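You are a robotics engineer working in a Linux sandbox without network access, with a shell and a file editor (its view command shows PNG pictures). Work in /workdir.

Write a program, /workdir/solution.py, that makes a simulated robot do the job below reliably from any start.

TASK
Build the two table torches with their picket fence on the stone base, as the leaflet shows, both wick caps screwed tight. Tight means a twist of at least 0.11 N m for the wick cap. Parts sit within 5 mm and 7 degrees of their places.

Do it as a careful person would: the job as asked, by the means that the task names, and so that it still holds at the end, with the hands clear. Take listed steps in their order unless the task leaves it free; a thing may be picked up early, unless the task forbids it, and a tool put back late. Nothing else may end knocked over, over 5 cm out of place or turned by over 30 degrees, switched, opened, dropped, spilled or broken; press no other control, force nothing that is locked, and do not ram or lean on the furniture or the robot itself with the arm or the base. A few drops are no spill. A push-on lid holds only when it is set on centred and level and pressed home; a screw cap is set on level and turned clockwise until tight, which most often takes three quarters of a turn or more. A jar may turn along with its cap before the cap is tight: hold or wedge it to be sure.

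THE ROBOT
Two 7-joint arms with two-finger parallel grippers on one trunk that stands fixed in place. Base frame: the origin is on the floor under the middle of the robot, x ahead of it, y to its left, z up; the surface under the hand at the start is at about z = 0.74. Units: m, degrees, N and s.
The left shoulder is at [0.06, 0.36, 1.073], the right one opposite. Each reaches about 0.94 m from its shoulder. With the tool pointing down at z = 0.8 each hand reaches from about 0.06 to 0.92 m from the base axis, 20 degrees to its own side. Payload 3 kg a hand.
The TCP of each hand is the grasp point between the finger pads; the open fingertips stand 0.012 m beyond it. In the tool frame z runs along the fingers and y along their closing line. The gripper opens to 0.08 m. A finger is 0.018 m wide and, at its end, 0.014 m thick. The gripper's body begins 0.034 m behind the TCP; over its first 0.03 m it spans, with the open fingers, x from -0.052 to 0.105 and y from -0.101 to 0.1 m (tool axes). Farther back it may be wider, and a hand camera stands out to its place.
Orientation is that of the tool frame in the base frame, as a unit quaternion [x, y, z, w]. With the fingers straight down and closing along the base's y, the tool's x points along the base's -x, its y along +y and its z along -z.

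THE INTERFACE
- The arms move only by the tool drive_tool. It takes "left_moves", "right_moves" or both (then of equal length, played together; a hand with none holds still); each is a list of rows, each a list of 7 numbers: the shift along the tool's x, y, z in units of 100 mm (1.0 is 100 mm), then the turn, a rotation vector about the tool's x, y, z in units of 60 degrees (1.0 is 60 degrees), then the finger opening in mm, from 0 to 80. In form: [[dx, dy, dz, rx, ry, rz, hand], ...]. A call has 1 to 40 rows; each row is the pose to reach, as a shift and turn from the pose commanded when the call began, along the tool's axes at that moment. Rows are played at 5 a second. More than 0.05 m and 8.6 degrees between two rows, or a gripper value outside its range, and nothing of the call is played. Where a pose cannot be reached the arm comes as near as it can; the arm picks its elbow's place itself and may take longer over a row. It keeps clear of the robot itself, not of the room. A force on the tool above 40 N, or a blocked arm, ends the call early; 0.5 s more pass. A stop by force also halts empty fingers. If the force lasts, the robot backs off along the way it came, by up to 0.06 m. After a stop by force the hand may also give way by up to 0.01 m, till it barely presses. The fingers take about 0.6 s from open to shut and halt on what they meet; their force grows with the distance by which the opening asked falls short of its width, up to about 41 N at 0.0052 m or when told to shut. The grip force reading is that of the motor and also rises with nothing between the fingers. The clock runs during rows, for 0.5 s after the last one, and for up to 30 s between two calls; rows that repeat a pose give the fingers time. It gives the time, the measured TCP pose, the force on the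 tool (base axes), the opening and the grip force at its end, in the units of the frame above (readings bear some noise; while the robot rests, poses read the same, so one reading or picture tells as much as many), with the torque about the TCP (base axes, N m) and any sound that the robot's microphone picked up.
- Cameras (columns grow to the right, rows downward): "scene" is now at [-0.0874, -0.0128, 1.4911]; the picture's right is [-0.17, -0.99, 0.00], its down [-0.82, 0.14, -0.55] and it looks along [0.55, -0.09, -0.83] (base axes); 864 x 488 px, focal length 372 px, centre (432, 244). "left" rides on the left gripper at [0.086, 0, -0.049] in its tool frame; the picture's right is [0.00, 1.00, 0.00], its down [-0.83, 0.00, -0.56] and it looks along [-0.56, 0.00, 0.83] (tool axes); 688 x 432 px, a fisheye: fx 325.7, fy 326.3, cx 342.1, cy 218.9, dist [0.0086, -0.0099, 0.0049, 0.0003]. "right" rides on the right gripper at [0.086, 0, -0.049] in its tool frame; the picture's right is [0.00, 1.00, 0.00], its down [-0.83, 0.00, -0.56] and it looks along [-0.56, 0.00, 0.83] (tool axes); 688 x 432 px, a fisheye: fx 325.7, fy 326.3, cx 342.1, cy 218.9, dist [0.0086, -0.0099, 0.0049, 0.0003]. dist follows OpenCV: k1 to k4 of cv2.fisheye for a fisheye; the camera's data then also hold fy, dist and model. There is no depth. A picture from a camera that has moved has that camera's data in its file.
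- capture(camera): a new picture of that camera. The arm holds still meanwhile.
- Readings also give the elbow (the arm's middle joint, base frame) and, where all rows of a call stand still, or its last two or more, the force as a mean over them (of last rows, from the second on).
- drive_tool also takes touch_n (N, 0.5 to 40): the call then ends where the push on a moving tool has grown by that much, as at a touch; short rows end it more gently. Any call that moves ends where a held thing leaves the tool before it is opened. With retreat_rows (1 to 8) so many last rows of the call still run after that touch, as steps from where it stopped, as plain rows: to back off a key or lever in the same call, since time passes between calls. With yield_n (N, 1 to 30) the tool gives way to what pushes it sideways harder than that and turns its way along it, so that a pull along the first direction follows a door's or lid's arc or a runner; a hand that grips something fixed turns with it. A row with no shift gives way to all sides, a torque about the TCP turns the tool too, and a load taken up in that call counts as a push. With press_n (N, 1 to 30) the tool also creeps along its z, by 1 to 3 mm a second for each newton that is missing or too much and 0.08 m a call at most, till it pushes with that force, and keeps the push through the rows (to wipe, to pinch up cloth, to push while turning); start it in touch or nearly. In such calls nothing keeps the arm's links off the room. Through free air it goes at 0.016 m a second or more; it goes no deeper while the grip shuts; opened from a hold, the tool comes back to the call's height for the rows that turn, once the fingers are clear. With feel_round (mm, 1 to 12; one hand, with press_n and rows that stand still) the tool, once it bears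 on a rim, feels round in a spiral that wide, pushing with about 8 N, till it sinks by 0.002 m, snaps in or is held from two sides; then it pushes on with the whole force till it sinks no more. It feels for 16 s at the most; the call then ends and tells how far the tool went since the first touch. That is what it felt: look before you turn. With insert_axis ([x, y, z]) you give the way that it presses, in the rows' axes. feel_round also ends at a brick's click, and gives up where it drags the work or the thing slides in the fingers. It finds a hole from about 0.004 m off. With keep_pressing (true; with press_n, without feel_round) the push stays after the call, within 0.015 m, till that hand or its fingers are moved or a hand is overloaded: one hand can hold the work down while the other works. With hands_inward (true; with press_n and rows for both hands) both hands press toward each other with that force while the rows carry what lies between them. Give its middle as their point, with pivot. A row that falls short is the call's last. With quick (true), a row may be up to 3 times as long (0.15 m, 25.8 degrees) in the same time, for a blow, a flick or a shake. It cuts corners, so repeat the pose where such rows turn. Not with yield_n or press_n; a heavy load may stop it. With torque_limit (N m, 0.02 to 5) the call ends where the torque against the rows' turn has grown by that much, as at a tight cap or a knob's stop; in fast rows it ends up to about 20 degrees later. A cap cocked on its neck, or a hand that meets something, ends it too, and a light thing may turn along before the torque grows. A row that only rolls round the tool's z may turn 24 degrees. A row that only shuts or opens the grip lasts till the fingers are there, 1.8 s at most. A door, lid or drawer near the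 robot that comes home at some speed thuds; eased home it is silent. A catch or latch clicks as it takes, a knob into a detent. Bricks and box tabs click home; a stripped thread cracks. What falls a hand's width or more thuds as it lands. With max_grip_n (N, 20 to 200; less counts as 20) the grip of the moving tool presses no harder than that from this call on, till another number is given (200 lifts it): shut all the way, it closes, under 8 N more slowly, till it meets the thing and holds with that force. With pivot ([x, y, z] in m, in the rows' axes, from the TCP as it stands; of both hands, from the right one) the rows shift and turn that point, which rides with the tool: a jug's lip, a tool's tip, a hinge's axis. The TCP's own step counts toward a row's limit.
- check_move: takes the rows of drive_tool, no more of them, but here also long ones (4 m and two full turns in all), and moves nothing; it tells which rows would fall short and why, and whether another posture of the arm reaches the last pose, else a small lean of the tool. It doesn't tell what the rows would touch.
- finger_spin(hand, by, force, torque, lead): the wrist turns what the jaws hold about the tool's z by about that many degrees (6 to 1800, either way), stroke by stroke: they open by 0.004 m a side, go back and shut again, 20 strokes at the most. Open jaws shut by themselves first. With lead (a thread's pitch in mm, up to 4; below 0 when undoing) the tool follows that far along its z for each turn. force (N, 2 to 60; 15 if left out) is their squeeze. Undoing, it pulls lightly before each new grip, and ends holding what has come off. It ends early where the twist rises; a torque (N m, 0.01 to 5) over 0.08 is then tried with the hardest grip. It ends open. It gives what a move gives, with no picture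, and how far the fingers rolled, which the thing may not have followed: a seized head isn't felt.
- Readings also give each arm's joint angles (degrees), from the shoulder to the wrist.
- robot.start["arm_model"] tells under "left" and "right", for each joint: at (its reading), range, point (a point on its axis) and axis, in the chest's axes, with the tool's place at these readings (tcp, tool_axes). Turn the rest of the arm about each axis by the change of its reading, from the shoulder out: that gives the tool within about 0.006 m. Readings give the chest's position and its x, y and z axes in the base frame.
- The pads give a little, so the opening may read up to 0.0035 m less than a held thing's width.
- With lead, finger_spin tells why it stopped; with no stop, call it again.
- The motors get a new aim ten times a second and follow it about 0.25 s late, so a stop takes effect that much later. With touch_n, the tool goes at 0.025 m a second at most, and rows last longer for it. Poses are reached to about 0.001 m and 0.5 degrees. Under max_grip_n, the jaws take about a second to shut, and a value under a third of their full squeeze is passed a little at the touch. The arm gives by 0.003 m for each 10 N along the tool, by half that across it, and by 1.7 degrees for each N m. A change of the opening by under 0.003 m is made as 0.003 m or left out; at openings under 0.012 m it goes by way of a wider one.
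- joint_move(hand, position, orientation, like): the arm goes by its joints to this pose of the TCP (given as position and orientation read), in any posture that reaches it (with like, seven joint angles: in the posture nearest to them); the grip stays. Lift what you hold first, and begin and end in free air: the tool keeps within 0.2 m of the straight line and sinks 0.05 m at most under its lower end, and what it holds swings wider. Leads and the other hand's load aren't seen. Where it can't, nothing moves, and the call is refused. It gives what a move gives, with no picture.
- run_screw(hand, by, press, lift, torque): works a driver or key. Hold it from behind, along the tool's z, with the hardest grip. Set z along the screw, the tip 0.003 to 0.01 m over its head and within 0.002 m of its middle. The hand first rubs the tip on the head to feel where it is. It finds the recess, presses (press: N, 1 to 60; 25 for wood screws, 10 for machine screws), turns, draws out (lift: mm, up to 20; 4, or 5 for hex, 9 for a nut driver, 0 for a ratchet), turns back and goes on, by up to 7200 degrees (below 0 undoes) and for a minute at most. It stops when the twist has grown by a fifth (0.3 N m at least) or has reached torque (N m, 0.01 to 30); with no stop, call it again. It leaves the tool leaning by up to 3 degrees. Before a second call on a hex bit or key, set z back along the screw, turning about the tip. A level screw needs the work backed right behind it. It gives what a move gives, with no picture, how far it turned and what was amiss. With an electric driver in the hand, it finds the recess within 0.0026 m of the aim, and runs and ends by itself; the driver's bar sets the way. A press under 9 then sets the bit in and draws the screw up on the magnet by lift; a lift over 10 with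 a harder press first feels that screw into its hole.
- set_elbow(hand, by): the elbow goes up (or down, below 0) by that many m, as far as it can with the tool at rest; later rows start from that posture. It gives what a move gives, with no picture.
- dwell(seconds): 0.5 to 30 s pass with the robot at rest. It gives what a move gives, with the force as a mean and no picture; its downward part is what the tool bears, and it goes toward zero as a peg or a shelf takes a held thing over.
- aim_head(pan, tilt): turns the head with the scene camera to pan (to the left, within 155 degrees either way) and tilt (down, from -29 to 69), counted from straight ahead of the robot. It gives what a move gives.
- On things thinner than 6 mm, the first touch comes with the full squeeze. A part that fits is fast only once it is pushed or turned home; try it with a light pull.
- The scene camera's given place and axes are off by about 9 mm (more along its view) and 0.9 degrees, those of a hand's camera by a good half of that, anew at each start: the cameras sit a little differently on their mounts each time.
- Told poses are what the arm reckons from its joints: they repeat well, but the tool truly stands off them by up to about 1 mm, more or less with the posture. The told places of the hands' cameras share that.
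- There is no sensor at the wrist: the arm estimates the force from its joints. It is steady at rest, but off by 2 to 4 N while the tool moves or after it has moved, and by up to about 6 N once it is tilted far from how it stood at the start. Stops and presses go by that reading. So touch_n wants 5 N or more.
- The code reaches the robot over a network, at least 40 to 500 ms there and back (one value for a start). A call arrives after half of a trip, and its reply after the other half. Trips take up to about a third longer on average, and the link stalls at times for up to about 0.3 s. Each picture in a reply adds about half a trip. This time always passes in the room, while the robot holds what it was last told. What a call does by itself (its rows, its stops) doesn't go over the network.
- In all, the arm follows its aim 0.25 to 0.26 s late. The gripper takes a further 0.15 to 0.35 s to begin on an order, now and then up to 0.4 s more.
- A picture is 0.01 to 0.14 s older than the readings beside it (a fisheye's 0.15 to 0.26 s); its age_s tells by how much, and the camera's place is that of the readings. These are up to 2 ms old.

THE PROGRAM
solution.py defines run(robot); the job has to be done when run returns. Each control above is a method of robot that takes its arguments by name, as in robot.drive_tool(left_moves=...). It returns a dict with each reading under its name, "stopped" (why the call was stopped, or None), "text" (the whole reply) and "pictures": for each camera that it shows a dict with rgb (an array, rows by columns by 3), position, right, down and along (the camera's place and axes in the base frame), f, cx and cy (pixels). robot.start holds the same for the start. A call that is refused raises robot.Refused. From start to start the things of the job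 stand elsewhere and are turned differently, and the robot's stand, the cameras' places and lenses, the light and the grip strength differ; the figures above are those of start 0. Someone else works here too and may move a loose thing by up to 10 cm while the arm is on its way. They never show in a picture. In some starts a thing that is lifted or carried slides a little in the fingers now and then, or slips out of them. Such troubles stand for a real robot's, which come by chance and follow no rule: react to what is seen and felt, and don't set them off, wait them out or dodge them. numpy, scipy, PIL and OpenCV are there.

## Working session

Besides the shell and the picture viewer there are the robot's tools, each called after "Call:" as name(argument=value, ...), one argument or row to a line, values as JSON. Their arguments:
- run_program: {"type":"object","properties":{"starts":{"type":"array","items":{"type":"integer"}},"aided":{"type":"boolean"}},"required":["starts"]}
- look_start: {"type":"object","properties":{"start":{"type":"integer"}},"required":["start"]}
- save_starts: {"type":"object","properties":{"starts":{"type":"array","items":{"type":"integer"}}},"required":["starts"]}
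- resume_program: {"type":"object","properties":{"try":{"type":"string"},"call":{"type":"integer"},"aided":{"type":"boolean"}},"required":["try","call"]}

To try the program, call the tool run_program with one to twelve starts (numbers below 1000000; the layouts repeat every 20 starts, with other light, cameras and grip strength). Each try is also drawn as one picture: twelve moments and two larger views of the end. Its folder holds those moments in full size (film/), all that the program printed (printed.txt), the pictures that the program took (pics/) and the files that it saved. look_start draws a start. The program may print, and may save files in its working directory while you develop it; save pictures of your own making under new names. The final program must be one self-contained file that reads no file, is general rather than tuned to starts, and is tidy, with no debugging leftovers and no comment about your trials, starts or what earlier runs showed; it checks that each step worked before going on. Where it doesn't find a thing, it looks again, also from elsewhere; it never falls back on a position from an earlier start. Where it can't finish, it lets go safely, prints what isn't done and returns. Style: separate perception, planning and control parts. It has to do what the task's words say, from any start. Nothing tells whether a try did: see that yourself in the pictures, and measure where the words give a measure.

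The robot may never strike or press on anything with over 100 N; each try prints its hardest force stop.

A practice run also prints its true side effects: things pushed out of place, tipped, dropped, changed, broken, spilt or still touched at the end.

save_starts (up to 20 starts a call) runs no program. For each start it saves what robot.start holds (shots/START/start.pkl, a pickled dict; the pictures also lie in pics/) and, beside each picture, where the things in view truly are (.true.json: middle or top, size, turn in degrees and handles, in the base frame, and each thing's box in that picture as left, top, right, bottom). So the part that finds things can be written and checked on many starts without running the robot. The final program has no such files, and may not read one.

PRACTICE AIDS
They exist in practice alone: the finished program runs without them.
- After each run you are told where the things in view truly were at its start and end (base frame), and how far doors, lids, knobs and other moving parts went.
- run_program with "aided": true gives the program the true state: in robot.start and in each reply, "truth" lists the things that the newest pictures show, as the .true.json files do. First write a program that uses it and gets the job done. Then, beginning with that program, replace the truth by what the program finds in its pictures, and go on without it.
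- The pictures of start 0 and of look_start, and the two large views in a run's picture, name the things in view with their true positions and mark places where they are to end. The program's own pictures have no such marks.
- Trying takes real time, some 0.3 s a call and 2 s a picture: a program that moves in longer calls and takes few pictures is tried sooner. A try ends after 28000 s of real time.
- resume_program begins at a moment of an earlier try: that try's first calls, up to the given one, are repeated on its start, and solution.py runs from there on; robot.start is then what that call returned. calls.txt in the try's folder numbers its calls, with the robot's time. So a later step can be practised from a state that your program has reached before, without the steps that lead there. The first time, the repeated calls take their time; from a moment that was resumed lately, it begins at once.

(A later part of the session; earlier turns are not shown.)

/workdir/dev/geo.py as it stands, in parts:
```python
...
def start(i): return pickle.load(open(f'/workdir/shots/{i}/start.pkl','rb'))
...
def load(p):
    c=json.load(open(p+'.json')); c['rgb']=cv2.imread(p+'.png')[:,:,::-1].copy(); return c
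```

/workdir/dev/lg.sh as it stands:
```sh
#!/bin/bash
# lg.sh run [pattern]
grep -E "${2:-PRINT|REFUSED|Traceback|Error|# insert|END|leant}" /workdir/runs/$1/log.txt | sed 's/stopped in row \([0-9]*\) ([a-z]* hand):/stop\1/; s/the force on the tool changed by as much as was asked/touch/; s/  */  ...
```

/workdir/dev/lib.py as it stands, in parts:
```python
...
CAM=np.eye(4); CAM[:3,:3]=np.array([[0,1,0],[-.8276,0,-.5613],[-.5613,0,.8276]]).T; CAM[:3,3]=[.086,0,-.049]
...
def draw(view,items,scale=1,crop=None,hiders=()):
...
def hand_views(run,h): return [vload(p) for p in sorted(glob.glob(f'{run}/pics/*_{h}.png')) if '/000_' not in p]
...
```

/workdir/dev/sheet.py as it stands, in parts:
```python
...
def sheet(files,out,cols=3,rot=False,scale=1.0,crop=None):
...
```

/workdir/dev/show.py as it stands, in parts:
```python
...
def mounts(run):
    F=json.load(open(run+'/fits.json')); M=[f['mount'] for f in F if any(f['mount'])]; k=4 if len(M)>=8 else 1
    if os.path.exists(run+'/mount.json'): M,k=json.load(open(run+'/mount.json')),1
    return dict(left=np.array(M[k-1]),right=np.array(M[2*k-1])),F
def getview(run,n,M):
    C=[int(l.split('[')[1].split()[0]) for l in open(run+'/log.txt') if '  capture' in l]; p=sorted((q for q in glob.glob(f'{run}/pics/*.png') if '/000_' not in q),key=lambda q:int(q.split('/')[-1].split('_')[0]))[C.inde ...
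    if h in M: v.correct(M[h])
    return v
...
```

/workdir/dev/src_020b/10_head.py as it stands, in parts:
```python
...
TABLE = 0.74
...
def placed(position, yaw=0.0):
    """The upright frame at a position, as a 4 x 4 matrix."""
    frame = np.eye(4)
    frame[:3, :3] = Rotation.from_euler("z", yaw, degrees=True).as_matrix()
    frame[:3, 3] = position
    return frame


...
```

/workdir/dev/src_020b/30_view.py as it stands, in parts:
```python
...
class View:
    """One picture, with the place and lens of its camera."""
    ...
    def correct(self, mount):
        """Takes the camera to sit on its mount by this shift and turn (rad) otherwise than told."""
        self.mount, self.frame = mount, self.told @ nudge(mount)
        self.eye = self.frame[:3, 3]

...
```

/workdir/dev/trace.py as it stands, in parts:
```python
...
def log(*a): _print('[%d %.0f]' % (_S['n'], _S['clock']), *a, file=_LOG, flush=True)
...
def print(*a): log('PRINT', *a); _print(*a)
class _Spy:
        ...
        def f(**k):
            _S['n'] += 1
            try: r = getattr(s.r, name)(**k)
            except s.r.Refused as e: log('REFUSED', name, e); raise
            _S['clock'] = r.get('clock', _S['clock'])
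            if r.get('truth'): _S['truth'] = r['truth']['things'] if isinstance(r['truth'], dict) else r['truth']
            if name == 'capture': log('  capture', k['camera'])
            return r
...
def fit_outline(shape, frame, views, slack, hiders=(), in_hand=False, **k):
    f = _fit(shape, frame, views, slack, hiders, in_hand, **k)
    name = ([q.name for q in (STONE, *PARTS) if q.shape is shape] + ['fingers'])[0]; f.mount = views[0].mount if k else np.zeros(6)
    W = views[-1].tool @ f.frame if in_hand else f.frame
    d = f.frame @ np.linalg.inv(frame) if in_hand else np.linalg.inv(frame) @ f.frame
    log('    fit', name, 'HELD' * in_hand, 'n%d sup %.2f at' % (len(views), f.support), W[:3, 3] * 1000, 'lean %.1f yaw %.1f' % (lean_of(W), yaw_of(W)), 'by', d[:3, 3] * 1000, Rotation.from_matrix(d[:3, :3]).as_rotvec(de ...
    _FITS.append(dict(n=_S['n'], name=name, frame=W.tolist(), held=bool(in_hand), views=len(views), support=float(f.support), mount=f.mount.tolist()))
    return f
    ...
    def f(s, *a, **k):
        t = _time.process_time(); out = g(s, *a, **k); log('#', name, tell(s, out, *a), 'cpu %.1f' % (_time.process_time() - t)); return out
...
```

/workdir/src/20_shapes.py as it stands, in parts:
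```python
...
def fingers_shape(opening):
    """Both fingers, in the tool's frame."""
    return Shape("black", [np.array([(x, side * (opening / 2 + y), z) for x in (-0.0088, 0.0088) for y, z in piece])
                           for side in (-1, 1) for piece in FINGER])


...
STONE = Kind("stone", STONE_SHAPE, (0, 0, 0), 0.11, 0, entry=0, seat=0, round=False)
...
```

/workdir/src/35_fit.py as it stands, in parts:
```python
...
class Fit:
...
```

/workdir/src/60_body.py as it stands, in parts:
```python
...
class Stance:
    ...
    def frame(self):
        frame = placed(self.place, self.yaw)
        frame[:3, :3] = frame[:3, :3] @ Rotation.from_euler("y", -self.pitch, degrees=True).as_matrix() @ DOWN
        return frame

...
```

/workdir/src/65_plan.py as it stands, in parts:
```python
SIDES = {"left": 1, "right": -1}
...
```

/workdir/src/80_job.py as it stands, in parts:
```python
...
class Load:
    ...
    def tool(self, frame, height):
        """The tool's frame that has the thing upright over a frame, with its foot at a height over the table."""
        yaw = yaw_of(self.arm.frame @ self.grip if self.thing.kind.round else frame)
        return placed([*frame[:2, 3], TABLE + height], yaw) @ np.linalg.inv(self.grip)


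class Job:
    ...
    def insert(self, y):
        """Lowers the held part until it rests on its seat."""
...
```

Call:
run_program(
  starts=[1,2,6,8,13,14,15,16],
  aided=true,
)

```text
start 1: the program ran to its end; ended at 286 s after 149 calls; force stops 0; side effects: none; picture: runs/021_start1/film.png
truly, at the start (base frame, m): small picket fence middle [0.301, 0.04, 0.779], turned 94.0 degrees; bamboo cane middle [0.432, 0.292, 0.816], turned -107.0 degrees; torch basket middle [0.42, 0.431, 0.784], turned 154.0 degrees; torch canister middle [0.423, -0.15, 0.773], turned -3.0 degrees; bamboo cane middle [0.413, 0.231, 0.816], turned -107.0 degrees; torch basket middle [0.314, 0.288, 0.784], turned -145.0 degrees; torch canister middle [0.308, -0.182, 0.773], turned 178.0 degrees; wick cap middle [0.514, -0.219, 0.756], turned -24.0 degrees; wick cap middle [0.345, -0.12, 0.756], turned 125.0 degrees; leaflet middle [0.748, -0.193, 0.873], turned -103.0 degrees; cane holder middle [0.423, 0.262, 0.755], turned -107.0 degrees; pink rugby ball middle [0.6, 0.41, 0.796], turned -87.0 degrees; torch base stone middle [0.45, 0.03, 0.758], turned -90.0 degrees
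truly, at the end (base frame, m): small picket fence middle [0.304, 0.045, 0.779], turned 94.0 degrees; bamboo cane middle [0.432, 0.293, 0.816], turned -104.0 degrees; torch basket middle [0.419, 0.431, 0.784], turned 163.0 degrees; torch canister middle [0.424, -0.151, 0.773], turned -3.0 degrees; bamboo cane middle [0.434, 0.001, 0.786], turned 6.0 degrees; torch basket middle [0.316, 0.289, 0.784], turned -145.0 degrees; torch canister middle [0.308, -0.238, 0.761], turned 180.0 degrees; wick cap middle [0.522, -0.239, 0.752], turned 60.0 degrees; wick cap middle [0.345, -0.12, 0.756], turned 125.0 degrees; pink rugby ball middle [0.6, 0.41, 0.796], turned -87.0 degrees; cane holder middle [0.423, 0.262, 0.755], turned -107.0 degrees; leaflet middle [0.748, -0.193, 0.873], turned -103.0 degrees

start 2: the program ran to its end; ended at 282 s after 127 calls; force stops 0; side effects: none; picture: runs/021_start2/film.png
truly, at the start (base frame, m): small picket fence middle [0.499, 0.037, 0.779], turned -86.0 degrees; bamboo cane middle [0.576, 0.343, 0.816], turned -75.0 degrees; torch basket middle [0.467, 0.247, 0.784], turned -113.0 degrees; torch canister middle [0.54, -0.204, 0.773], turned -143.0 degrees; bamboo cane middle [0.592, 0.281, 0.816], turned -75.0 degrees; torch basket middle [0.498, 0.47, 0.784], turned 70.0 degrees; torch canister middle [0.534, -0.311, 0.773], turned -3.0 degrees; wick cap middle [0.696, -0.211, 0.756], turned 167.0 degrees; wick cap middle [0.614, -0.194, 0.756], turned -146.0 degrees; cane holder middle [0.584, 0.312, 0.755], turned -75.0 degrees; torch base stone middle [0.6, 0.03, 0.758], turned -90.0 degrees; pink rugby ball middle [0.75, 0.41, 0.796], turned -87.0 degrees; leaflet middle [0.911, -0.264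, 0.873], turned -104.0 degrees
truly, at the end (base frame, m): small picket fence middle [0.499, 0.037, 0.779], turned -86.0 degrees; bamboo cane middle [0.576, 0.343, 0.816], turned -75.0 degrees; torch basket middle [0.506, 0.166, 0.784], turned -113.0 degrees; torch canister middle [0.487, -0.115, 0.761], turned 110.0 degrees; bamboo cane middle [0.592, 0.281, 0.816], turned -75.0 degrees; torch basket middle [0.499, 0.47, 0.784], turned 70.0 degrees; torch canister middle [0.534, -0.311, 0.773], turned -3.0 degrees; wick cap middle [0.715, -0.076, 0.752], turned 22.0 degrees; wick cap middle [0.599, -0.145, 0.756], turned -147.0 degrees; cane holder middle [0.584, 0.312, 0.755], turned -75.0 degrees; pink rugby ball middle [0.75, 0.41, 0.796], turned -87.0 degrees; leaflet middle [0.911, -0.264, 0.873], turned -104.0 degrees

start 6: the program crashed; ended at 45 s after 29 calls; force stops 0; side effects: none; picture: runs/021_start6/film.png
truly, at the start (base frame, m): small picket fence middle [0.48, -0.018, 0.779], turned -84.0 degrees; bamboo cane middle [0.603, 0.275, 0.816], turned -82.0 degrees; torch basket middle [0.468, 0.227, 0.784], turned 69.0 degrees; torch canister middle [0.549, -0.22, 0.773], turned 161.0 degrees; bamboo cane middle [0.611, 0.212, 0.816], turned -82.0 degrees; torch basket middle [0.552, 0.419, 0.784], turned -70.0 degrees; torch canister middle [0.444, -0.253, 0.773], turned -42.0 degrees; wick cap middle [0.628, -0.235, 0.756], turned 158.0 degrees; wick cap middle [0.512, -0.308, 0.756], turned 49.0 degrees; cane holder middle [0.607, 0.244, 0.755], turned -82.0 degrees; torch base stone middle [0.6, 0.03, 0.758], turned -90.0 degrees; leaflet middle [0.838, -0.267, 0.873], turned -79.0 degrees; pink rugby ball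 middle [0.75, 0.41, 0.796], turned -87.0 degrees
truly, at the end (base frame, m): small picket fence middle [0.48, -0.018, 0.779], turned -84.0 degrees; bamboo cane middle [0.603, 0.275, 0.816], turned -82.0 degrees; torch basket middle [0.468, 0.227, 0.784], turned 69.0 degrees; torch canister middle [0.549, -0.22, 0.773], turned 161.0 degrees; bamboo cane middle [0.611, 0.212, 0.816], turned -82.0 degrees; torch basket middle [0.552, 0.419, 0.784], turned -70.0 degrees; torch canister middle [0.444, -0.253, 0.773], turned -42.0 degrees; wick cap middle [0.628, -0.235, 0.756], turned 158.0 degrees; wick cap middle [0.512, -0.308, 0.756], turned 49.0 degrees; pink rugby ball middle [0.75, 0.41, 0.796], turned -87.0 degrees; cane holder middle [0.607, 0.244, 0.755], turned -82.0 degrees; leaflet middle [0.838, -0.267, 0.873], turned -79.0 degrees
Traceback (most recent call last):
  File "solution.py", line 1758, in run
    try: _run(_Spy(robot))
         ~~~~^^^^^^^^^^^^^
  File "solution.py", line 1776, in _x
    job = Job(robot); job.survey(); w = job.world; rng = np.random.default_rng(int(robot.start['left_position'][0] * 1e5))
                      ~~~~~~~~~~^^
  File "solution.py", line 1438, in survey
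    arm.mount = world.calibrate(tours[arm])
                ~~~~~~~~~~~~~~~^^^^^^^^^^^^
  File "solution.py", line 694, in calibrate
    raise Trouble("the stone and the fingers are not seen clearly")
<run_path>.Trouble: the stone and the fingers are not seen clearly

start 8: the program ran to its end; ended at 261 s after 140 calls; force stops 0; side effects: none; picture: runs/021_start8/film.png
truly, at the start (base frame, m): small picket fence middle [0.409, -0.089, 0.779], turned -97.0 degrees; bamboo cane middle [0.441, 0.238, 0.816], turned -106.0 degrees; torch basket middle [0.531, 0.289, 0.784], turned 57.0 degrees; torch canister middle [0.376, -0.273, 0.773], turned -90.0 degrees; bamboo cane middle [0.423, 0.176, 0.816], turned -106.0 degrees; torch basket middle [0.533, 0.435, 0.784], turned 36.0 degrees; torch canister middle [0.585, -0.232, 0.773], turned 48.0 degrees; wick cap middle [0.463, -0.233, 0.756], turned 180.0 degrees; wick cap middle [0.503, -0.289, 0.756], turned 65.0 degrees; cane holder middle [0.432, 0.207, 0.755], turned -106.0 degrees; torch base stone middle [0.55, 0.03, 0.758], turned -90.0 degrees; leaflet middle [0.803, -0.182, 0.873], turned -98.0 degrees; pink rugby ball middle [0.7, 0.41, 0.796], turned -87.0 degrees
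truly, at the end (base frame, m): small picket fence middle [0.409, -0.089, 0.779], turned -97.0 degrees; bamboo cane middle [0.441, 0.238, 0.816], turned -106.0 degrees; torch basket middle [0.532, 0.224, 0.784], turned 61.0 degrees; torch canister middle [0.533, -0.061, 0.809], turned -62.0 degrees; bamboo cane middle [0.423, 0.176, 0.816], turned -106.0 degrees; torch basket middle [0.535, 0.385, 0.784], turned 36.0 degrees; torch canister middle [0.577, -0.257, 0.761], turned -26.0 degrees; wick cap middle [0.463, -0.231, 0.756], turned 180.0 degrees; wick cap middle [0.54, 0.024, 0.792], turned 6.0 degrees; pink rugby ball middle [0.7, 0.41, 0.796], turned -87.0 degrees; leaflet middle [0.803, -0.182, 0.873], turned -98.0 degrees; cane holder middle [0.432, 0.207, 0.755], turned -106.0 degrees

start 13: the program crashed; ended at 38 s after 29 calls; force stops 0; side effects: none; picture: runs/021_start13/film.png
truly, at the start (base frame, m): small picket fence middle [0.427, -0.067, 0.779], turned -100.0 degrees; bamboo cane middle [0.532, 0.285, 0.816], turned -113.0 degrees; torch basket middle [0.671, 0.112, 0.784], turned -31.0 degrees; torch canister middle [0.644, -0.21, 0.773], turned 82.0 degrees; bamboo cane middle [0.507, 0.226, 0.816], turned -113.0 degrees; torch basket middle [0.554, 0.387, 0.784], turned 180.0 degrees; torch canister middle [0.517, -0.261, 0.773], turned 4.0 degrees; wick cap middle [0.524, -0.145, 0.756], turned -2.0 degrees; wick cap middle [0.667, -0.138, 0.756], turned 154.0 degrees; cane holder middle [0.519, 0.256, 0.755], turned -113.0 degrees; pink rugby ball middle [0.7, 0.41, 0.796], turned -87.0 degrees; leaflet middle [0.835, -0.243, 0.873], turned -93.0 degrees; torch base stone middle [0.55, 0.03, 0.758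], turned -90.0 degrees
truly, at the end (base frame, m): small picket fence middle [0.427, -0.067, 0.779], turned -100.0 degrees; bamboo cane middle [0.532, 0.285, 0.816], turned -113.0 degrees; torch basket middle [0.671, 0.112, 0.784], turned -31.0 degrees; torch canister middle [0.644, -0.21, 0.773], turned 82.0 degrees; bamboo cane middle [0.507, 0.226, 0.816], turned -113.0 degrees; torch basket middle [0.554, 0.387, 0.784], turned 180.0 degrees; torch canister middle [0.517, -0.261, 0.773], turned 4.0 degrees; wick cap middle [0.524, -0.145, 0.756], turned -2.0 degrees; wick cap middle [0.667, -0.138, 0.756], turned 154.0 degrees; pink rugby ball middle [0.7, 0.41, 0.796], turned -87.0 degrees; cane holder middle [0.519, 0.256, 0.755], turned -113.0 degrees; leaflet middle [0.835, -0.243, 0.873], turned -93.0 degrees
Traceback (most recent call last):
  File "solution.py", line 1758, in run
    try: _run(_Spy(robot))
         ~~~~^^^^^^^^^^^^^
  File "solution.py", line 1776, in _x
    job = Job(robot); job.survey(); w = job.world; rng = np.random.default_rng(int(robot.start['left_position'][0] * 1e5))
                      ~~~~~~~~~~^^
  File "solution.py", line 1438, in survey
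    arm.mount = world.calibrate(tours[arm])
                ~~~~~~~~~~~~~~~^^^^^^^^^^^^
  File "solution.py", line 694, in calibrate
    raise Trouble("the stone and the fingers are not seen clearly")
<run_path>.Trouble: the stone and the fingers are not seen clearly

start 14: the program crashed; ended at 42 s after 29 calls; force stops 0; side effects: none; picture: runs/021_start14/film.png
truly, at the start (base frame, m): small picket fence middle [0.482, -0.091, 0.779], turned -82.0 degrees; bamboo cane middle [0.641, 0.263, 0.816], turned -58.0 degrees; torch basket middle [0.603, 0.395, 0.784], turned 157.0 degrees; torch canister middle [0.615, -0.298, 0.773], turned -16.0 degrees; bamboo cane middle [0.675, 0.209, 0.816], turned -58.0 degrees; torch basket middle [0.503, 0.374, 0.784], turned 18.0 degrees; torch canister middle [0.606, -0.222, 0.773], turned 52.0 degrees; wick cap middle [0.506, -0.262, 0.756], turned -66.0 degrees; wick cap middle [0.448, -0.301, 0.756], turned 68.0 degrees; torch base stone middle [0.6, 0.03, 0.758], turned -90.0 degrees; cane holder middle [0.658, 0.236, 0.755], turned -58.0 degrees; pink rugby ball middle [0.75, 0.41, 0.796], turned -87.0 degrees; leaflet middle [0.904, -0.251, 0.873], turned -99.0 degrees
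truly, at the end (base frame, m): small picket fence middle [0.482, -0.091, 0.779], turned -82.0 degrees; bamboo cane middle [0.641, 0.263, 0.816], turned -58.0 degrees; torch basket middle [0.603, 0.395, 0.784], turned 157.0 degrees; torch canister middle [0.615, -0.298, 0.773], turned -16.0 degrees; bamboo cane middle [0.675, 0.209, 0.816], turned -58.0 degrees; torch basket middle [0.503, 0.374, 0.784], turned 18.0 degrees; torch canister middle [0.606, -0.222, 0.773], turned 52.0 degrees; wick cap middle [0.506, -0.262, 0.756], turned -66.0 degrees; wick cap middle [0.448, -0.301, 0.756], turned 68.0 degrees; pink rugby ball middle [0.75, 0.41, 0.796], turned -87.0 degrees; cane holder middle [0.658, 0.236, 0.755], turned -58.0 degrees; leaflet middle [0.904, -0.251, 0.873], turned -99.0 degrees
Traceback (most recent call last):
  File "solution.py", line 1758, in run
    try: _run(_Spy(robot))
         ~~~~^^^^^^^^^^^^^
  File "solution.py", line 1776, in _x
    job = Job(robot); job.survey(); w = job.world; rng = np.random.default_rng(int(robot.start['left_position'][0] * 1e5))
                      ~~~~~~~~~~^^
  File "solution.py", line 1438, in survey
    arm.mount = world.calibrate(tours[arm])
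                ~~~~~~~~~~~~~~~^^^^^^^^^^^^
  File "solution.py", line 694, in calibrate
    raise Trouble("the stone and the fingers are not seen clearly")
<run_path>.Trouble: the stone and the fingers are not seen clearly

start 15: the program ran to its end; ended at 242 s after 136 calls; force stops 0; side effects: tt wick0 on the floor; picture: runs/021_start15/film.png
truly, at the start (base frame, m): small picket fence middle [0.421, -0.027, 0.779], turned -82.0 degrees; bamboo cane middle [0.579, 0.216, 0.816], turned -108.0 degrees; torch basket middle [0.426, 0.216, 0.784], turned 129.0 degrees; torch canister middle [0.628, -0.183, 0.773], turned -17.0 degrees; bamboo cane middle [0.559, 0.155, 0.816], turned -108.0 degrees; torch basket middle [0.544, 0.356, 0.784], turned -30.0 degrees; torch canister middle [0.458, -0.422, 0.773], turned 13.0 degrees; wick cap middle [0.39, -0.255, 0.756], turned 32.0 degrees; wick cap middle [0.631, -0.335, 0.756], turned -133.0 degrees; cane holder middle [0.569, 0.186, 0.755], turned -108.0 degrees; torch base stone middle [0.55, -0.02, 0.758], turned -90.0 degrees; pink rugby ball middle [0.7, 0.36, 0.796], turned -87.0 degrees; leaflet middle [0.862, -0.247, 0.873], turned -97.0 degrees
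truly, at the end (base frame, m): small picket fence middle [0.421, -0.027, 0.779], turned -82.0 degrees; bamboo cane middle [0.579, 0.216, 0.816], turned -108.0 degrees; torch basket middle [0.426, 0.217, 0.784], turned 129.0 degrees; torch canister middle [0.633, -0.197, 0.773], turned -40.0 degrees; bamboo cane middle [0.559, 0.155, 0.816], turned -108.0 degrees; torch basket middle [0.544, 0.356, 0.784], turned -30.0 degrees; torch canister middle [0.55, -0.085, 0.809], turned -1.0 degrees; wick cap middle [0.631, -0.335, 0.756], turned -133.0 degrees; pink rugby ball middle [0.7, 0.36, 0.796], turned -87.0 degrees; cane holder middle [0.569, 0.186, 0.755], turned -108.0 degrees; leaflet middle [0.862, -0.247, 0.873], turned -97.0 degrees

start 16: the program ran to its end; ended at 262 s after 128 calls; force stops 0; side effects: none; picture: runs/021_start16/film.png
truly, at the start (base frame, m): small picket fence middle [0.476, -0.005, 0.779], turned -96.0 degrees; bamboo cane middle [0.617, 0.33, 0.816], turned -96.0 degrees; torch basket middle [0.522, 0.303, 0.784], turned 71.0 degrees; torch canister middle [0.601, -0.178, 0.773], turned -14.0 degrees; bamboo cane middle [0.611, 0.266, 0.816], turned -96.0 degrees; torch basket middle [0.45, 0.197, 0.784], turned -171.0 degrees; torch canister middle [0.479, -0.373, 0.773], turned -39.0 degrees; wick cap middle [0.452, -0.252, 0.756], turned -137.0 degrees; wick cap middle [0.628, -0.288, 0.756], turned -146.0 degrees; cane holder middle [0.614, 0.298, 0.755], turned -96.0 degrees; pink rugby ball middle [0.75, 0.41, 0.796], turned -87.0 degrees; torch base stone middle [0.6, 0.03, 0.758], turned -90.0 degrees; leaflet middle [0.913, -0.233, 0.873], turned -76.0 degrees
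truly, at the end (base frame, m): small picket fence middle [0.476, -0.005, 0.779], turned -96.0 degrees; bamboo cane middle [0.617, 0.33, 0.816], turned -96.0 degrees; torch basket middle [0.523, 0.304, 0.784], turned 71.0 degrees; torch canister middle [0.614, -0.18, 0.773], turned -13.0 degrees; bamboo cane middle [0.611, 0.266, 0.816], turned -96.0 degrees; torch basket middle [0.524, 0.188, 0.765], turned -91.0 degrees; torch canister middle [0.479, -0.373, 0.773], turned -39.0 degrees; wick cap middle [0.467, -0.254, 0.756], turned -137.0 degrees; wick cap middle [0.733, -0.266, 0.752], turned -176.0 degrees; cane holder middle [0.614, 0.298, 0.755], turned -96.0 degrees; pink rugby ball middle [0.75, 0.41, 0.796], turned -87.0 degrees; leaflet middle [0.913, -0.233, 0.873], turned -76.0 degrees
```

```bash
cd /workdir; for s in 6 13 14 1 2 8 15 16; do echo == $s $(grep -E "fit (fingers|stone)" runs/021_start$s/log.txt | sed -n 2,13p | awk '{printf "%s:%s ", substr($4,1,1), $7}'); done; for s in 1 2 8 15 16; do echo == $s; dev/lg.sh 021_start$s "DROP|TROUBLE|NOPLAN|LATE|lowest" | sed 's/^\[[^]]*\] //; s/cpu.*//' | tr '\n' ';' | sed 's/TROUBLE the held thing left the tool;//g; s/# lowest_way//g'; echo; dev/lg.sh 021_start$s find_parts 400 | tail -1; done
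```

```text
== 6 f:sup s:0.95 f:sup s:0.94 f:sup s:0.94 f:sup s:0.93 f:sup s:0.95 f:sup s:0.95
== 13 f:sup s:0.96 f:sup s:0.96 f:sup s:0.96 f:sup s:0.96 f:sup s:0.96 f:sup s:0.96
== 14 f:sup s:0.96 f:sup s:0.97 f:sup s:0.97 f:sup s:0.94 f:sup s:0.96 f:sup s:0.96
== 1 f:sup s:0.97 f:sup s:0.97 f:sup s:0.97 f:sup s:0.91 f:sup s:0.87 f:sup s:0.87
== 2 f:sup s:0.96 f:sup s:0.96 f:sup s:0.96 f:sup s:0.90 f:sup s:0.90 f:sup s:0.90
== 8 f:sup s:0.97 f:sup s:0.96 f:sup s:0.96 f:sup s:0.97 f:sup s:0.95 f:sup s:0.95
== 15 f:sup s:0.92 f:sup s:0.91 f:sup s:0.91 f:sup s:0.85 f:sup s:0.84 f:sup s:0.84
== 16 f:sup s:0.98 f:sup s:0.98 f:sup s:0.98 f:sup s:0.93 f:sup s:0.90 f:sup s:0.90
== 1
 1.030 ;DROP at [432.8 294.5 942. ]; 0.925 ;DROP at [445.1 15.2 924.9]; 0.991 ;DROP at [319.6 41.2 935.7]; 0.991 ;TROUBLE stop8 the held thing left the tool; the commanded pose is now the measured one; 0.991 ;DROP at [315.4 287.5 949.1]; 1.036 ;DROP at [ 425.3 -149.5 850.6]; 1.036 ;DROP at [ 309.6 -181.7 863.9]; 1.016 ;DROP at [ 514.2 -219. 1016.8];TROUBLE the hand met something on its way to the cap;
[149 285] # find_parts ['cane -2,26', 'fence -15,1', 'basket -3,40', 'basket -14,26', 'canister -3,-18', 'cap -10,-15', 'cane lean 90 hd 96 z 36 -2,-3', 'cap lean 123 hd 112 z 0 7,-27', 'canister lean 90 hd 90 z 0 -14,-27'] cpu 29.3
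== 2
DROP at [ 585.5 293.7 1058.1];DROP at [574.9 344.1 987. ];DROP at [ 517.3 218. 1069.8]; 0.991 ;DROP at [498.8 469.9 851.2]; 0.991 ;DROP at [515.6 143.6 991.6];DROP at [ 533.1 -309.6 879.2]; 1.036 ;DROP at [ 539.2 -205.8 1021.3]; 1.016 ;DROP at [ 634.3 -13.5 1015.5];TROUBLE the cap is no longer where it was;
[127 281] # find_parts ['cane -1,25', 'cane -2,31', 'fence -10,1', 'basket -10,44', 'basket -9,14', 'canister -7,-34', 'cap -0,-17', 'cap lean 123 hd -0 z 0 12,-11', 'canister lean 90 hd 21 z 0 -11,-14'] cpu 21.6
== 8
DROP at [439.4 237.8 952.9];DROP at [ 421.1 175.8 1054.8];DROP at [ 460.9 -184.1 1066.7]; 0.991 ;DROP at [536.7 351.4 990.5]; 0.991 ;DROP at [538.5 139. 991.2]; 1.036 ;DROP at [ 583.4 -231.9 978.9]; 1.036 ;DROP at [ 548.4 -39.5 1035. ]; 1.016 ;DROP at [ 544.9 70.9 1016.2]; 1.016 ;DROP at [ 461.4 -233. 844.2];
[140 261] # find_parts ['cane -13,15', 'cane -11,21', 'fence -14,-12', 'basket -1,35', 'basket -2,19', 'cap -9,-26', 'cap lean 0 hd 0 z 36 -1,-1', 'canister lean 90 hd 66 z 0 3,-29'] cpu 20.9
== 15
DROP at [ 575. 237.9 1059.4];DROP at [ 557.6 202.4 1061.5];DROP at [ 462.3 119.7 1063.1]; 0.991 ;DROP at [544.9 355.9 921.5]; 0.991 ;DROP at [426.4 215.1 921.4]; 1.036 ;DROP at [ 630.3 -183.2 993.2]; 1.036 ;DROP at [ 551.3 -90.9 1035.9]; 1.016 ;DROP at [ 633.1 -335.3 858.5]; 1.016 ;DROP at [ 391.3 -254.2 1017.4];
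[136 242] # find_parts ['cane 3,24', 'cane 1,18', 'fence -13,-1', 'basket -1,38', 'basket -12,24', 'canister 8,-18', 'cap 8,-32', 'canister lean 0 hd 0 z 36 0,-6'] cpu 18.5
== 16
DROP at [ 617.4 330.8 1021.1];DROP at [609.7 267.4 952.9];DROP at [ 456.6 -1.5 1055.9]; 0.991 ;DROP at [522.6 303.4 949.2]; 0.991 ;DROP at [451.1 197.4 963.2];DROP at [ 520.8 -341.3 1068.6]; 1.036 ;DROP at [ 599.8 -177.7 922. ]; 1.016 ;DROP at [ 454.2 -248.3 901.3]; 1.016 ;DROP at [ 629.4 -282.9 1016.3];
[128 262] # find_parts ['cane 2,30', 'cane 1,24', 'fence -12,-3', 'canister -12,-40', 'canister 1,-21', 'cap -13,-28', 'cap lean 123 hd 31 z 0 13,-29', 'basket -8,27'] cpu 25.2
```

```bash
cd /workdir; for s in 6 13 14 1 2 8 15 16; do echo == $s; grep -E "fit fingers" runs/021_start$s/log.txt | sed -n '3p;6p' | sed 's/.*sup/sup/; s/at .*by \[[^]]*\] \[[^]]*\]//'; done; cat > dev/t_fing.py <<'EOF'
from show import *
ims=[]
for s in sys.argv[1:]:
    run=glob.glob('/workdir/runs/'+s)[0]; F=json.load(open(run+'/fits.json')); M=[f['mount'] for f in F if f['name']=='fingers']
    for h,m in (('left',M[2]),('right',M[-1])):
        v=hand_views(run,h)[2]; v.correct(np.array(m)); im=draw(v,[(fingers_shape(.08),v.tool)],2)[:330,250:1130]; ims.append((255*(im/255.)**.6).astype(np.uint8))
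sheet(ims,'/workdir/view/a.png',cols=2)
EOF
cd dev; python3 t_fing.py 021_start6 021_start14 021_start1
```

```text
== 6
sup 0.72   [-3.4 -1.8  1. ] [0.49, 0.14, -0.24]
sup 0.41   [ 1.8  4.5 -6.6] [-0.29, -0.19, 0.64]
== 13
sup 0.80   [ 2.3 -4.7  2.1] [-0.6, 0.19, -0.47]
sup 0.46   [  1.3  -0.5 -11.5] [-0.04, -0.13, 0.21]
== 14
sup 0.71   [ 0.9  2.3 -7.9] [-0.3, 0.28, -0.3]
sup 0.50   [ 0.5 -1.4 -8.9] [-0.45, 0.17, 0.56]
== 1
sup 0.77   [-0.9  2.9  1.8] [-0.09, -0.13, -0.12]
sup 0.53   [-3.7 -8.  -3.2] [-0.31, 0.58, -0.11]
== 2
sup 0.73   [-5.  -0.3 -1.7] [0.16, 0.3, -0.32]
sup 0.54   [-0.8 -1.  -0.6] [0.31, 0.2, -0.03]
== 8
sup 0.79   [-1.9 -0.8 -5.7] [0.1, -0.45, 0.28]
sup 0.58   [ 1.   3.3 -2.1] [-0.22, 0.16, 0.25]
== 15
sup 0.79   [-5.2  3.9  2.9] [0.0, -0.28, -0.29]
sup 0.50   [ 3.   2.4 -1.3] [0.45, 0.15, 0.97]
== 16
sup 0.71   [-5.9  2.7  1.1] [-0.31, 0.06, 0.25]
sup 0.53   [-3.4 -2.9  0.6] [-0.15, 0.52, 0.1]
```

View /workdir/view/a.png

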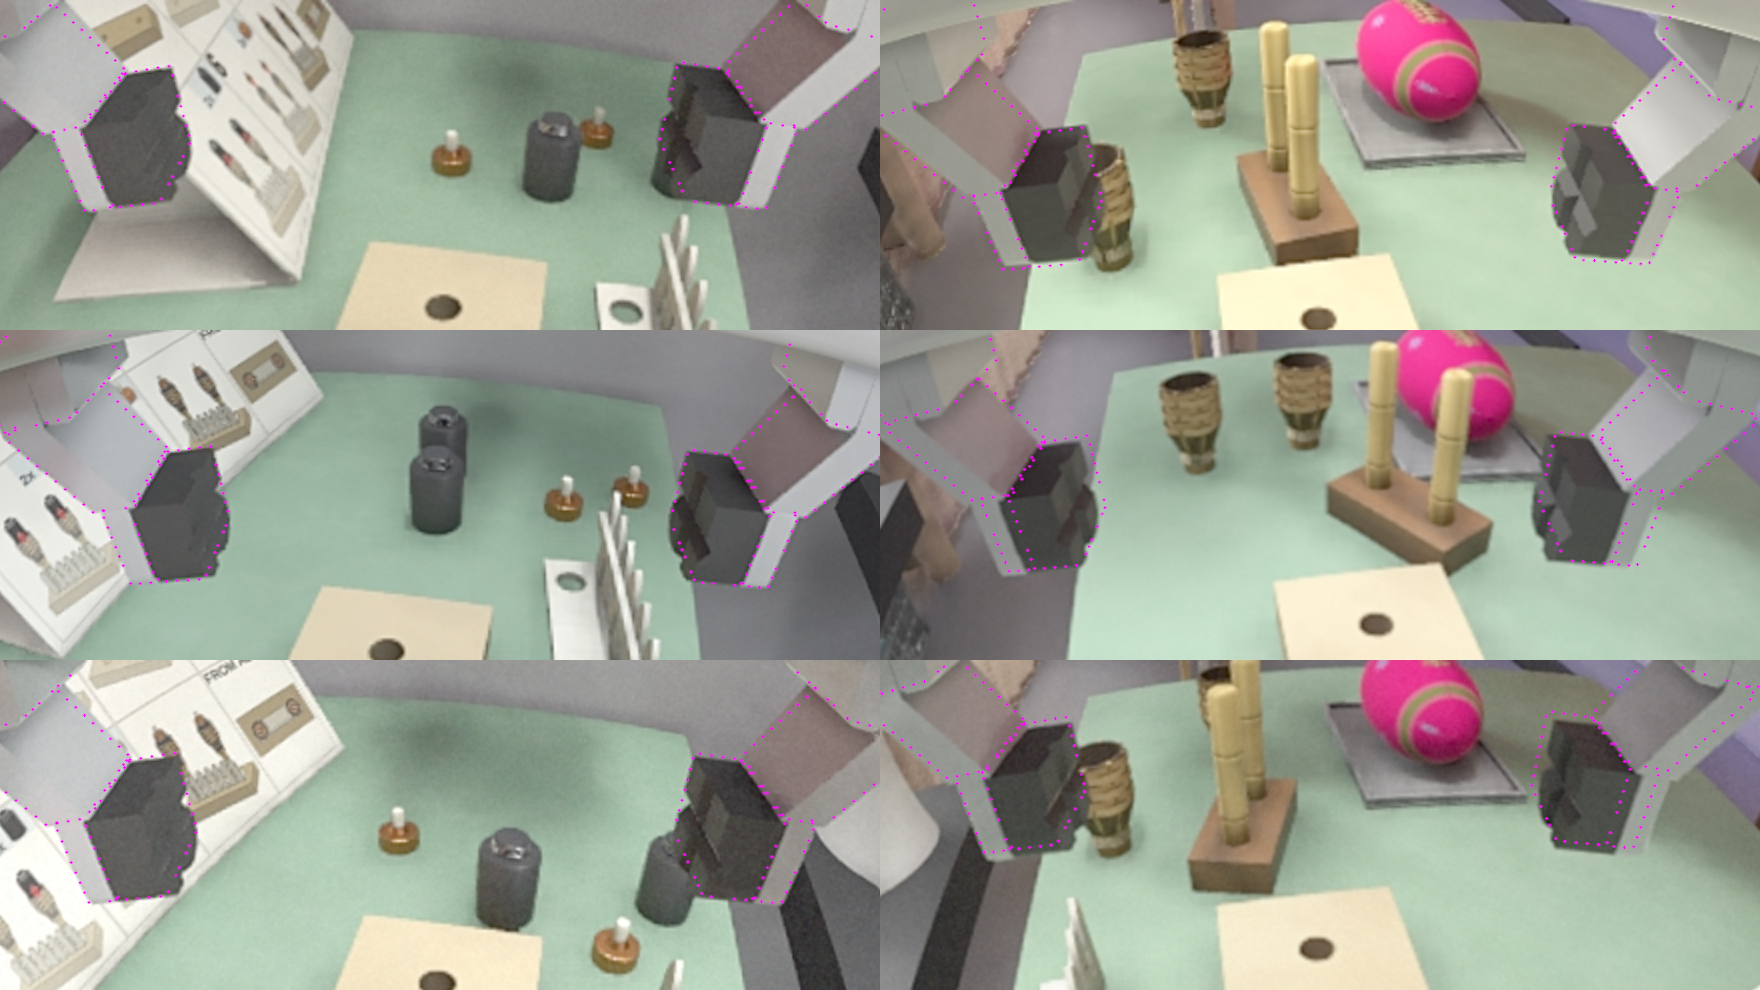

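```bash
cd /workdir/dev; cat > t_fing2.py <<'EOF'
from show import *
np.set_printoptions(precision=1)
ims=[]
for s in sys.argv[1:]:
    run=glob.glob('/workdir/runs/'+s)[0]
    for h in ('left','right'):
        V=hand_views(run,h)[:5]; out=[]
        for v in V:
            f=fit_outline(fingers_shape(.08),np.eye(4),[v],(0,)*6,in_hand=True,mount_slack=(.004,.004,.005,.4,.4,.4)); f=fit_outline(fingers_shape(.08),np.eye(4),[v],(0,)*6,in_hand=True,mount_slack=(.004,.004,.005,.4,.4,.4))
            out.append('%.2f %s'%(f.support,v.mount[:3]*1000))
        print(s,h,*out)
EOF
python3 t_fing2.py 021_start6 021_start14 021_start1; grep -E " r drive" ../runs/021_start14/log.txt | head -7 | cut -c1-120; cat ../runs/021_start14/pics/0*_right.json | head -c 1500 | tr -d ' \n' | cut -c1-900
```

```text
021_start6 left 0.76 [-3.1 -2.4  0.9] 0.78 [-2.9 -2.4  0.9] 0.79 [-2.8 -2.4  0.8] 0.75 [-2.9 -2.4  0.8] 0.77 [-2.9 -2.4  0.8]
021_start6 right 0.62 [ 1.4  4.5 -6.3] 0.65 [ 1.2  4.6 -6.4] 0.61 [ 1.3  4.6 -6.3] 0.65 [ 1.3  4.6 -6.4] 0.66 [ 1.3  4.6 -6.3]
021_start14 left 0.69 [ 1.5  2.7 -8.2] 0.67 [ 1.6  2.8 -8.2] 0.66 [ 1.7  2.6 -8.1] 0.73 [ 1.6  2.7 -8.2] 0.69 [ 1.5  2.7 -8.3]
021_start14 right 0.61 [-1.3  0.  -9.4] 0.68 [-1.4 -0.2 -9.3] 0.69 [-1.2 -0.2 -9.3] 0.70 [-1.3 -0.2 -9.3] 0.71 [-1.2 -0.1 -9.4]
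021_start1 left 0.76 [-1.   3.5  1.7] 0.78 [-0.8  3.5  1.7] 0.79 [-0.8  3.4  1.6] 0.78 [-1.   3.4  1.7] 0.78 [-0.9  3.5  1.7]
021_start1 right 0.78 [-1.3 -6.  -3. ] 0.74 [-1.2 -5.9 -3.2] 0.76 [-1.3 -5.9 -2.9] 0.81 [-1.4 -6.  -3. ] 0.71 [-1.2 -5.9 -3.1]
[3 6]   r drive p=[ 549.9 -328.8 1080. ] yaw 0.0 pit 0.1 w=80.0 F=[0.1, 0.1, 0.3] j=[7, -10, -3, 129, -1, 61, 4]
[18 26]   r drive p=[ 566.9 -328.2 1080.2] yaw -0.1 pit -20.1 w=80.0 F=[0.3, 1.4, 2.4] j=[-21, 6, 26, 108, -1, 87, 5]
[20 30]   r drive p=[ 537.  -328.8 1059.8] yaw 70.0 pit 0.3 w=80.0 F=[2.1, 2.6, 0.7] j=[-22, -12, 25, 133, 6, 58, -71]
[22 32]   r drive p=[536.1 -78.2 989.5] yaw 80.2 pit -0.2 w=80.0 F=[1.7, -0.7, 0.5, 0.02, 0.05] j=[-7, 8, 38, 123, -7, 5
[24 35]   r drive p=[497.5 -18.4 970.2] yaw -0.2 pit -0.1 w=80.0 F=[3.3, 0.5, 1.4] j=[6, 10, 33, 124, -7, 48, 43]
[26 38]   r drive p=[ 536.7  -18.6 1030.4] yaw -55.0 pit -0.2 w=80.0 F=[0.6, 0.5, 1.6] j=[10, 10, 27, 114, -5, 58, 94]
[28 41]   r drive p=[ 549.4 -329.2 1080.2] yaw -0.0 pit 0.1 w=80.0 F=[-0.7, 0.5, 2.3] j=[-5, -10, 8, 129, 2, 61, 2]
{"position":[0.4301,-0.2112,1.0768],"right":[0.0003,1.0,-0.0006],"down":[0.8258,0.0001,0.5639],"along":[0.5639,-0.0007,-0.8258],"f":325.7,"cx":342.1,"cy":218.9,"fy":326.3,"dist":[0.0086,-0.0099,0.0049,0.0003],"model":"fisheye","age_s":0.178}{"position":[0.5035,-0.3292,1.1561],"right":[0.0016,1.0,-0.0051],"down":[0.9695,-0.0003,0.2449],"along":[0.2449,-0.0052,-0.9695],"f":325.7,"cx":342.1,"cy":218.9,"fy":326.3,"dist":[0.0086,-0.0099,0.0049,0.0003],"model":"fisheye","age_s":0.174}{"position":[0.5079,-0.4114,1.1086],"right":[-0.9393,0.3432,-0.0013],"down":[0.2823,0.7747,0.5658],"along":[0.1952,0.5311,-0.8246],"f":325.7,"cx":342.1,"cy":218.9,"fy":326.3,"dist":[0.0086,-0.0099,0.0049,0.0003],"model":"fisheye","age_s":0.161}{"position":[0.5215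,-0.1643,1.0389],"right":[-0.9851,0.1721,-0.0037],"down":[0.1405,0.8164,0.5602],"along":[0.0994,0.5514,-0.8284],"f":325.7,"cx":342.1,"cy":218.9,"fy":326.3
```

```bash
cd /workdir/dev; grep -E "fit (fingers|stone)" ../runs/021_start1/log.txt | sed -n 8,13p | sed 's/.*fit//; s/at .*by \[[^]]*\] \[[^]]*\]//'; cat > t_fing2.py <<'EOF'
from show import *
np.set_printoptions(precision=2)
for s in sys.argv[1:]:
    run=glob.glob('/workdir/runs/'+s)[0]; F=json.load(open(run+'/fits.json')); S=np.array([f for f in F if f['name']=='stone' and f['views']==5][5]['frame'])
    for h in ('left','right'):
        V=hand_views(run,h)[:5]
        for _ in range(3): f=fit_outline(fingers_shape(.08),np.eye(4),V,(0,)*6,in_hand=True,mount_slack=(.004,.004,.005,1,1,1))
        a=V[0].mount.copy(); V[0].correct(np.zeros(6))
        for _ in range(2): g=fit_outline(STONE.shape,S,V,(.005,.005,.001,.05,.05,2),mount_slack=(.004,.004,.005,.4,.4,.4))
        b=V[0].mount
        print(s[4:],h[0],'fingers %.2f'%f.support,a[:3]*1000,np.degrees(a[3:]),' stone %.2f'%g.support,b[:3]*1000,np.degrees(b[3:]),' d',(a-b)[:3]*1000,np.degrees(a-b)[3:])
EOF
python3 t_fing2.py 021_start6 021_start14 021_start1 021_start13 021_start2 021_start15
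```

```text
 fingers HELD n5 sup 0.54   [-2.5 -7.5 -3.6] [0.0, 0.0, 0.0]
 stone  n5 sup 0.91   [-2.3 -7.2 -3.3] [-0.26, 0.44, -0.14]
 fingers HELD n5 sup 0.54   [-3.5 -8.  -3.3] [-0.26, 0.44, -0.14]
 stone  n5 sup 0.87   [-3.1 -7.7 -3. ] [-0.31, 0.58, -0.11]
 fingers HELD n5 sup 0.53   [-3.7 -8.  -3.2] [-0.31, 0.58, -0.11]
 stone  n5 sup 0.87   [-3.3 -7.7 -2.9] [-0.31, 0.61, -0.1]
start6 l fingers 0.77 [-2.68 -2.05  0.61] [ 0.37 -0.21 -0.02]  stone 0.95 [-3.   -2.41 -0.16] [ 0.37  0.1  -0.18]  d [0.32 0.37 0.77] [ 0.   -0.31  0.16]
start6 r fingers 0.63 [ 0.71  4.65 -6.43] [-0.04  0.44  0.28]  stone 0.96 [ 3.61  5.16 -6.4 ] [-0.22 -0.42  0.59]  d [-2.91 -0.5  -0.03] [ 0.18  0.86 -0.31]
start14 l fingers 0.68 [ 1.23  2.68 -8.19] [-0.14  0.09 -0.23]  stone 0.96 [ 1.36  2.64 -8.55] [-0.31  0.25 -0.27]  d [-0.13  0.04  0.37] [ 0.17 -0.15  0.04]
start14 r fingers 0.67 [-1.25 -0.7  -9.03] [-0.47  0.24  0.6 ]  stone 0.96 [-1.47 -0.97 -8.93] [-0.44  0.39  0.55]  d [ 0.22  0.27 -0.11] [-0.03 -0.15  0.05]
start1 l fingers 0.78 [-0.35  3.58  1.6 ] [ 0.05 -0.34 -0.05]  stone 0.97 [-0.99  3.05  1.54] [-0.1  -0.12 -0.1 ]  d [0.65 0.53 0.06] [ 0.15 -0.22  0.05]
start1 r fingers 0.76 [-1.49 -6.59 -2.61] [-0.49  0.09  0.09]  stone 0.95 [-1.36 -5.53 -3.5 ] [-0.04  0.28 -0.13]  d [-0.13 -1.06  0.89] [-0.45 -0.18  0.22]
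start13 l fingers 0.74 [ 2.39 -4.74  2.35] [-0.92  0.09 -0.48]  stone 0.96 [ 2.13 -4.11  2.  ] [-0.55  0.22 -0.46]  d [ 0.26 -0.63  0.35] [-0.37 -0.13 -0.01]
start13 r fingers 0.66 [ -0.94   2.17 -11.26] [ 0.36  0.57 -0.18]  stone 0.97 [  1.4    2.18 -11.77] [ 0.25 -0.16  0.22]  d [-2.34 -0.01  0.51] [ 0.12  0.73 -0.4 ]
start2 l fingers 0.76 [-4.39 -0.09 -1.86] [ 0.24  0.07 -0.08]  stone 0.96 [-4.64 -0.55 -2.4 ] [ 0.1   0.28 -0.28]  d [0.25 0.46 0.54] [ 0.14 -0.21  0.2 ]
start2 r fingers 0.76 [ 0.97 -1.18 -1.02] [ 0.2   0.08 -0.14]  stone 0.96 [ 2.2  -0.93 -1.06] [ 0.28 -0.18 -0.13]  d [-1.24 -0.25  0.04] [-0.08  0.25 -0.  ]
start15 l fingers 0.78 [-3.72  3.96  2.41] [-0.01 -0.89  0.02]  stone 0.91 [-5.33  3.93  2.56] [-0.01 -0.28 -0.26]  d [ 1.61  0.02 -0.15] [ 0.01 -0.61  0.28]
start15 r fingers 0.75 [ 1.15  1.   -2.2 ] [0.13 0.57 0.56]  stone 0.86 [ 1.27 -0.12 -1.58] [0.09 0.37 0.86]  d [-0.12  1.12 -0.62] [ 0.04  0.21 -0.3 ]
```

```bash
cd /workdir/dev; cat > /tmp/c.py <<'EOF'
import sys; sys.path.insert(0,'.')
from show import *
import re
np.set_printoptions(precision=2)
for i in (1,6,14):
    st=pickle.load(open(f'../shots/{i}/start.pkl','rb'))
    for h in SIDES:
        T=placed(st[h+'_position']); T[:3,:3]=Rotation.from_quat(st[h+'_orientation']).as_matrix(); v=View(st['pictures'][h]); D=np.linalg.inv(T)@v.told@np.linalg.inv(CAM)
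        print(i,h,D[:3,3]*1000,Rotation.from_matrix(D[:3,:3]).as_rotvec(degrees=True))
run='../runs/021_start1'; L=open(run+'/log.txt').read().split('\n'); M,F=mounts(run); out=[]
for i,l in enumerate(L[:60]):
    if '  capture' in l and 'scene' not in l:
        n=int(l[1:].split()[0]); v=getview(run,n,{}); p=np.array([float(x) for x in re.search(r'p=\[([^]]*)\]',L[i-1])[1].split()]); print(l,v.tool[:3,3]*1000-p, re.search(r'w=\S+',L[i-1])[0])
EOF
python3 /tmp/c.py
```

```text
1 left [-0.4  -0.34 -0.07] [-0.   -0.12 -0.04]
1 right [-1.71  1.14 -0.69] [-0.04 -0.12 -0.01]
6 left [ 0.14  0.19 -0.41] [-0.08 -0.07  0.05]
6 right [ 2.02 -0.59 -0.55] [-0.06 -0.1   0.03]
14 left [-0.11  0.08 -0.5 ] [ 0.03 -0.13 -0.05]
14 right [-0.55 -1.66 -0.57] [ 0.04 -0.07  0.02]
[7 9]   capture left [ 0.61 -0.27  0.15] w=79.9
[9 12]   capture left [0.48 0.13 0.37] w=79.9
[11 14]   capture left [ 0.2  -0.04  0.48] w=79.9
[13 18]   capture left [ 0.22 -0.1   0.31] w=79.9
[15 20]   capture left [0.   0.26 0.37] w=79.9
[19 26]   capture right [1.69 1.05 0.46] w=79.9
[21 29]   capture right [1.74 0.99 0.58] w=79.9
[23 31]   capture right [1.56 0.95 0.62] w=79.9
[25 34]   capture right [1.9  1.05 0.26] w=79.9
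[27 37]   capture right [1.73 0.89 0.32] w=79.9
```

```bash
cd /workdir/dev; cat > /tmp/c.py <<'EOF'
import sys; sys.path.insert(0,'.')
from show import *
from geo import truth
import re
np.set_printoptions(precision=1)
for s in (1,2,6,8,13,14,15,16):
    run='../runs/021_start%d'%s; L=open(run+'/log.txt').read().split('\n'); V={'left':[],'right':[]}; D={'left':[],'right':[]}
    for i,l in enumerate(L[:45]):
        if '  capture' in l and 'scene' not in l:
            h=l.split()[-1]; n=int(l[1:].split()[0]); v=getview(run,n,{}); p=np.array([float(x) for x in re.search(r'p=\[([^]]*)\]',L[i-1])[1].split()]); V[h].append(v); D[h].append(v.tool[:3,3]*1000-p)
    c=np.array([.05*round(json.load(open(run+'/fits.json'))[0]['frame'][0][3]/.05),.03 if json.load(open(run+'/fits.json'))[2]['frame'][1][3]>0 else -.02,TABLE]); out=[]
    for h in V:
        V[h]=V[h][:5]; f=Fit(placed(c),0)
        for _ in range(3): f=fit_outline(STONE.shape,f.frame,V[h],(.005,.005,.001,.05,.05,2),mount_slack=(.004,.004,.005,.4,.4,.4))
        out+=[h[0],'cam-tcp',np.mean(D[h],0),'stone err',(f.frame[:3,3]-c)*1000]
    print(s,*out)
EOF
python3 /tmp/c.py
```

```text
1 l cam-tcp [ 0.3 -0.   0.3] stone err [ 0.3 -0.  -0.2] r cam-tcp [1.7 1.  0.4] stone err [1.3 1.3 2.1]
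2 l cam-tcp [-0.3  0.1  0.3] stone err [-0.3  0.6 -1.1] r cam-tcp [-2.1 -0.1  0.6] stone err [-2.1  0.3  1. ]
6 l cam-tcp [-0.2  0.2  0.4] stone err [-0.4  0.7 -0.4] r cam-tcp [-1.8 -0.8  0.5] stone err [-1.4 -0.3  0.7]
8 l cam-tcp [0.1 0.1 0.3] stone err [-1.1 -0.3  0.7] r cam-tcp [-1.1  0.9  0.4] stone err [-2.1  1.2  1.7]
13 l cam-tcp [ 0.2 -0.2  0.3] stone err [-0.3 -0.5 -0.3] r cam-tcp [ 2.2 -0.5  0.6] stone err [1.5 0.  1.8]
14 l cam-tcp [-0.  -0.1  0.3] stone err [ 1.1 -1.1 -0.4] r cam-tcp [ 0.5 -1.6  0.4] stone err [ 5.3 -1.8 -0. ]
15 l cam-tcp [-0.1  0.   0.4] stone err [ 0.5 -1.3 -0.1] r cam-tcp [-1.4 -0.6  0.4] stone err [-0.5 -1.3  1.4]
16 l cam-tcp [0.4 0.4 0.4] stone err [ 0.6  0.6 -1.3] r cam-tcp [0.2 2.6 0.7] stone err [0.3 3.1 2.2]
```

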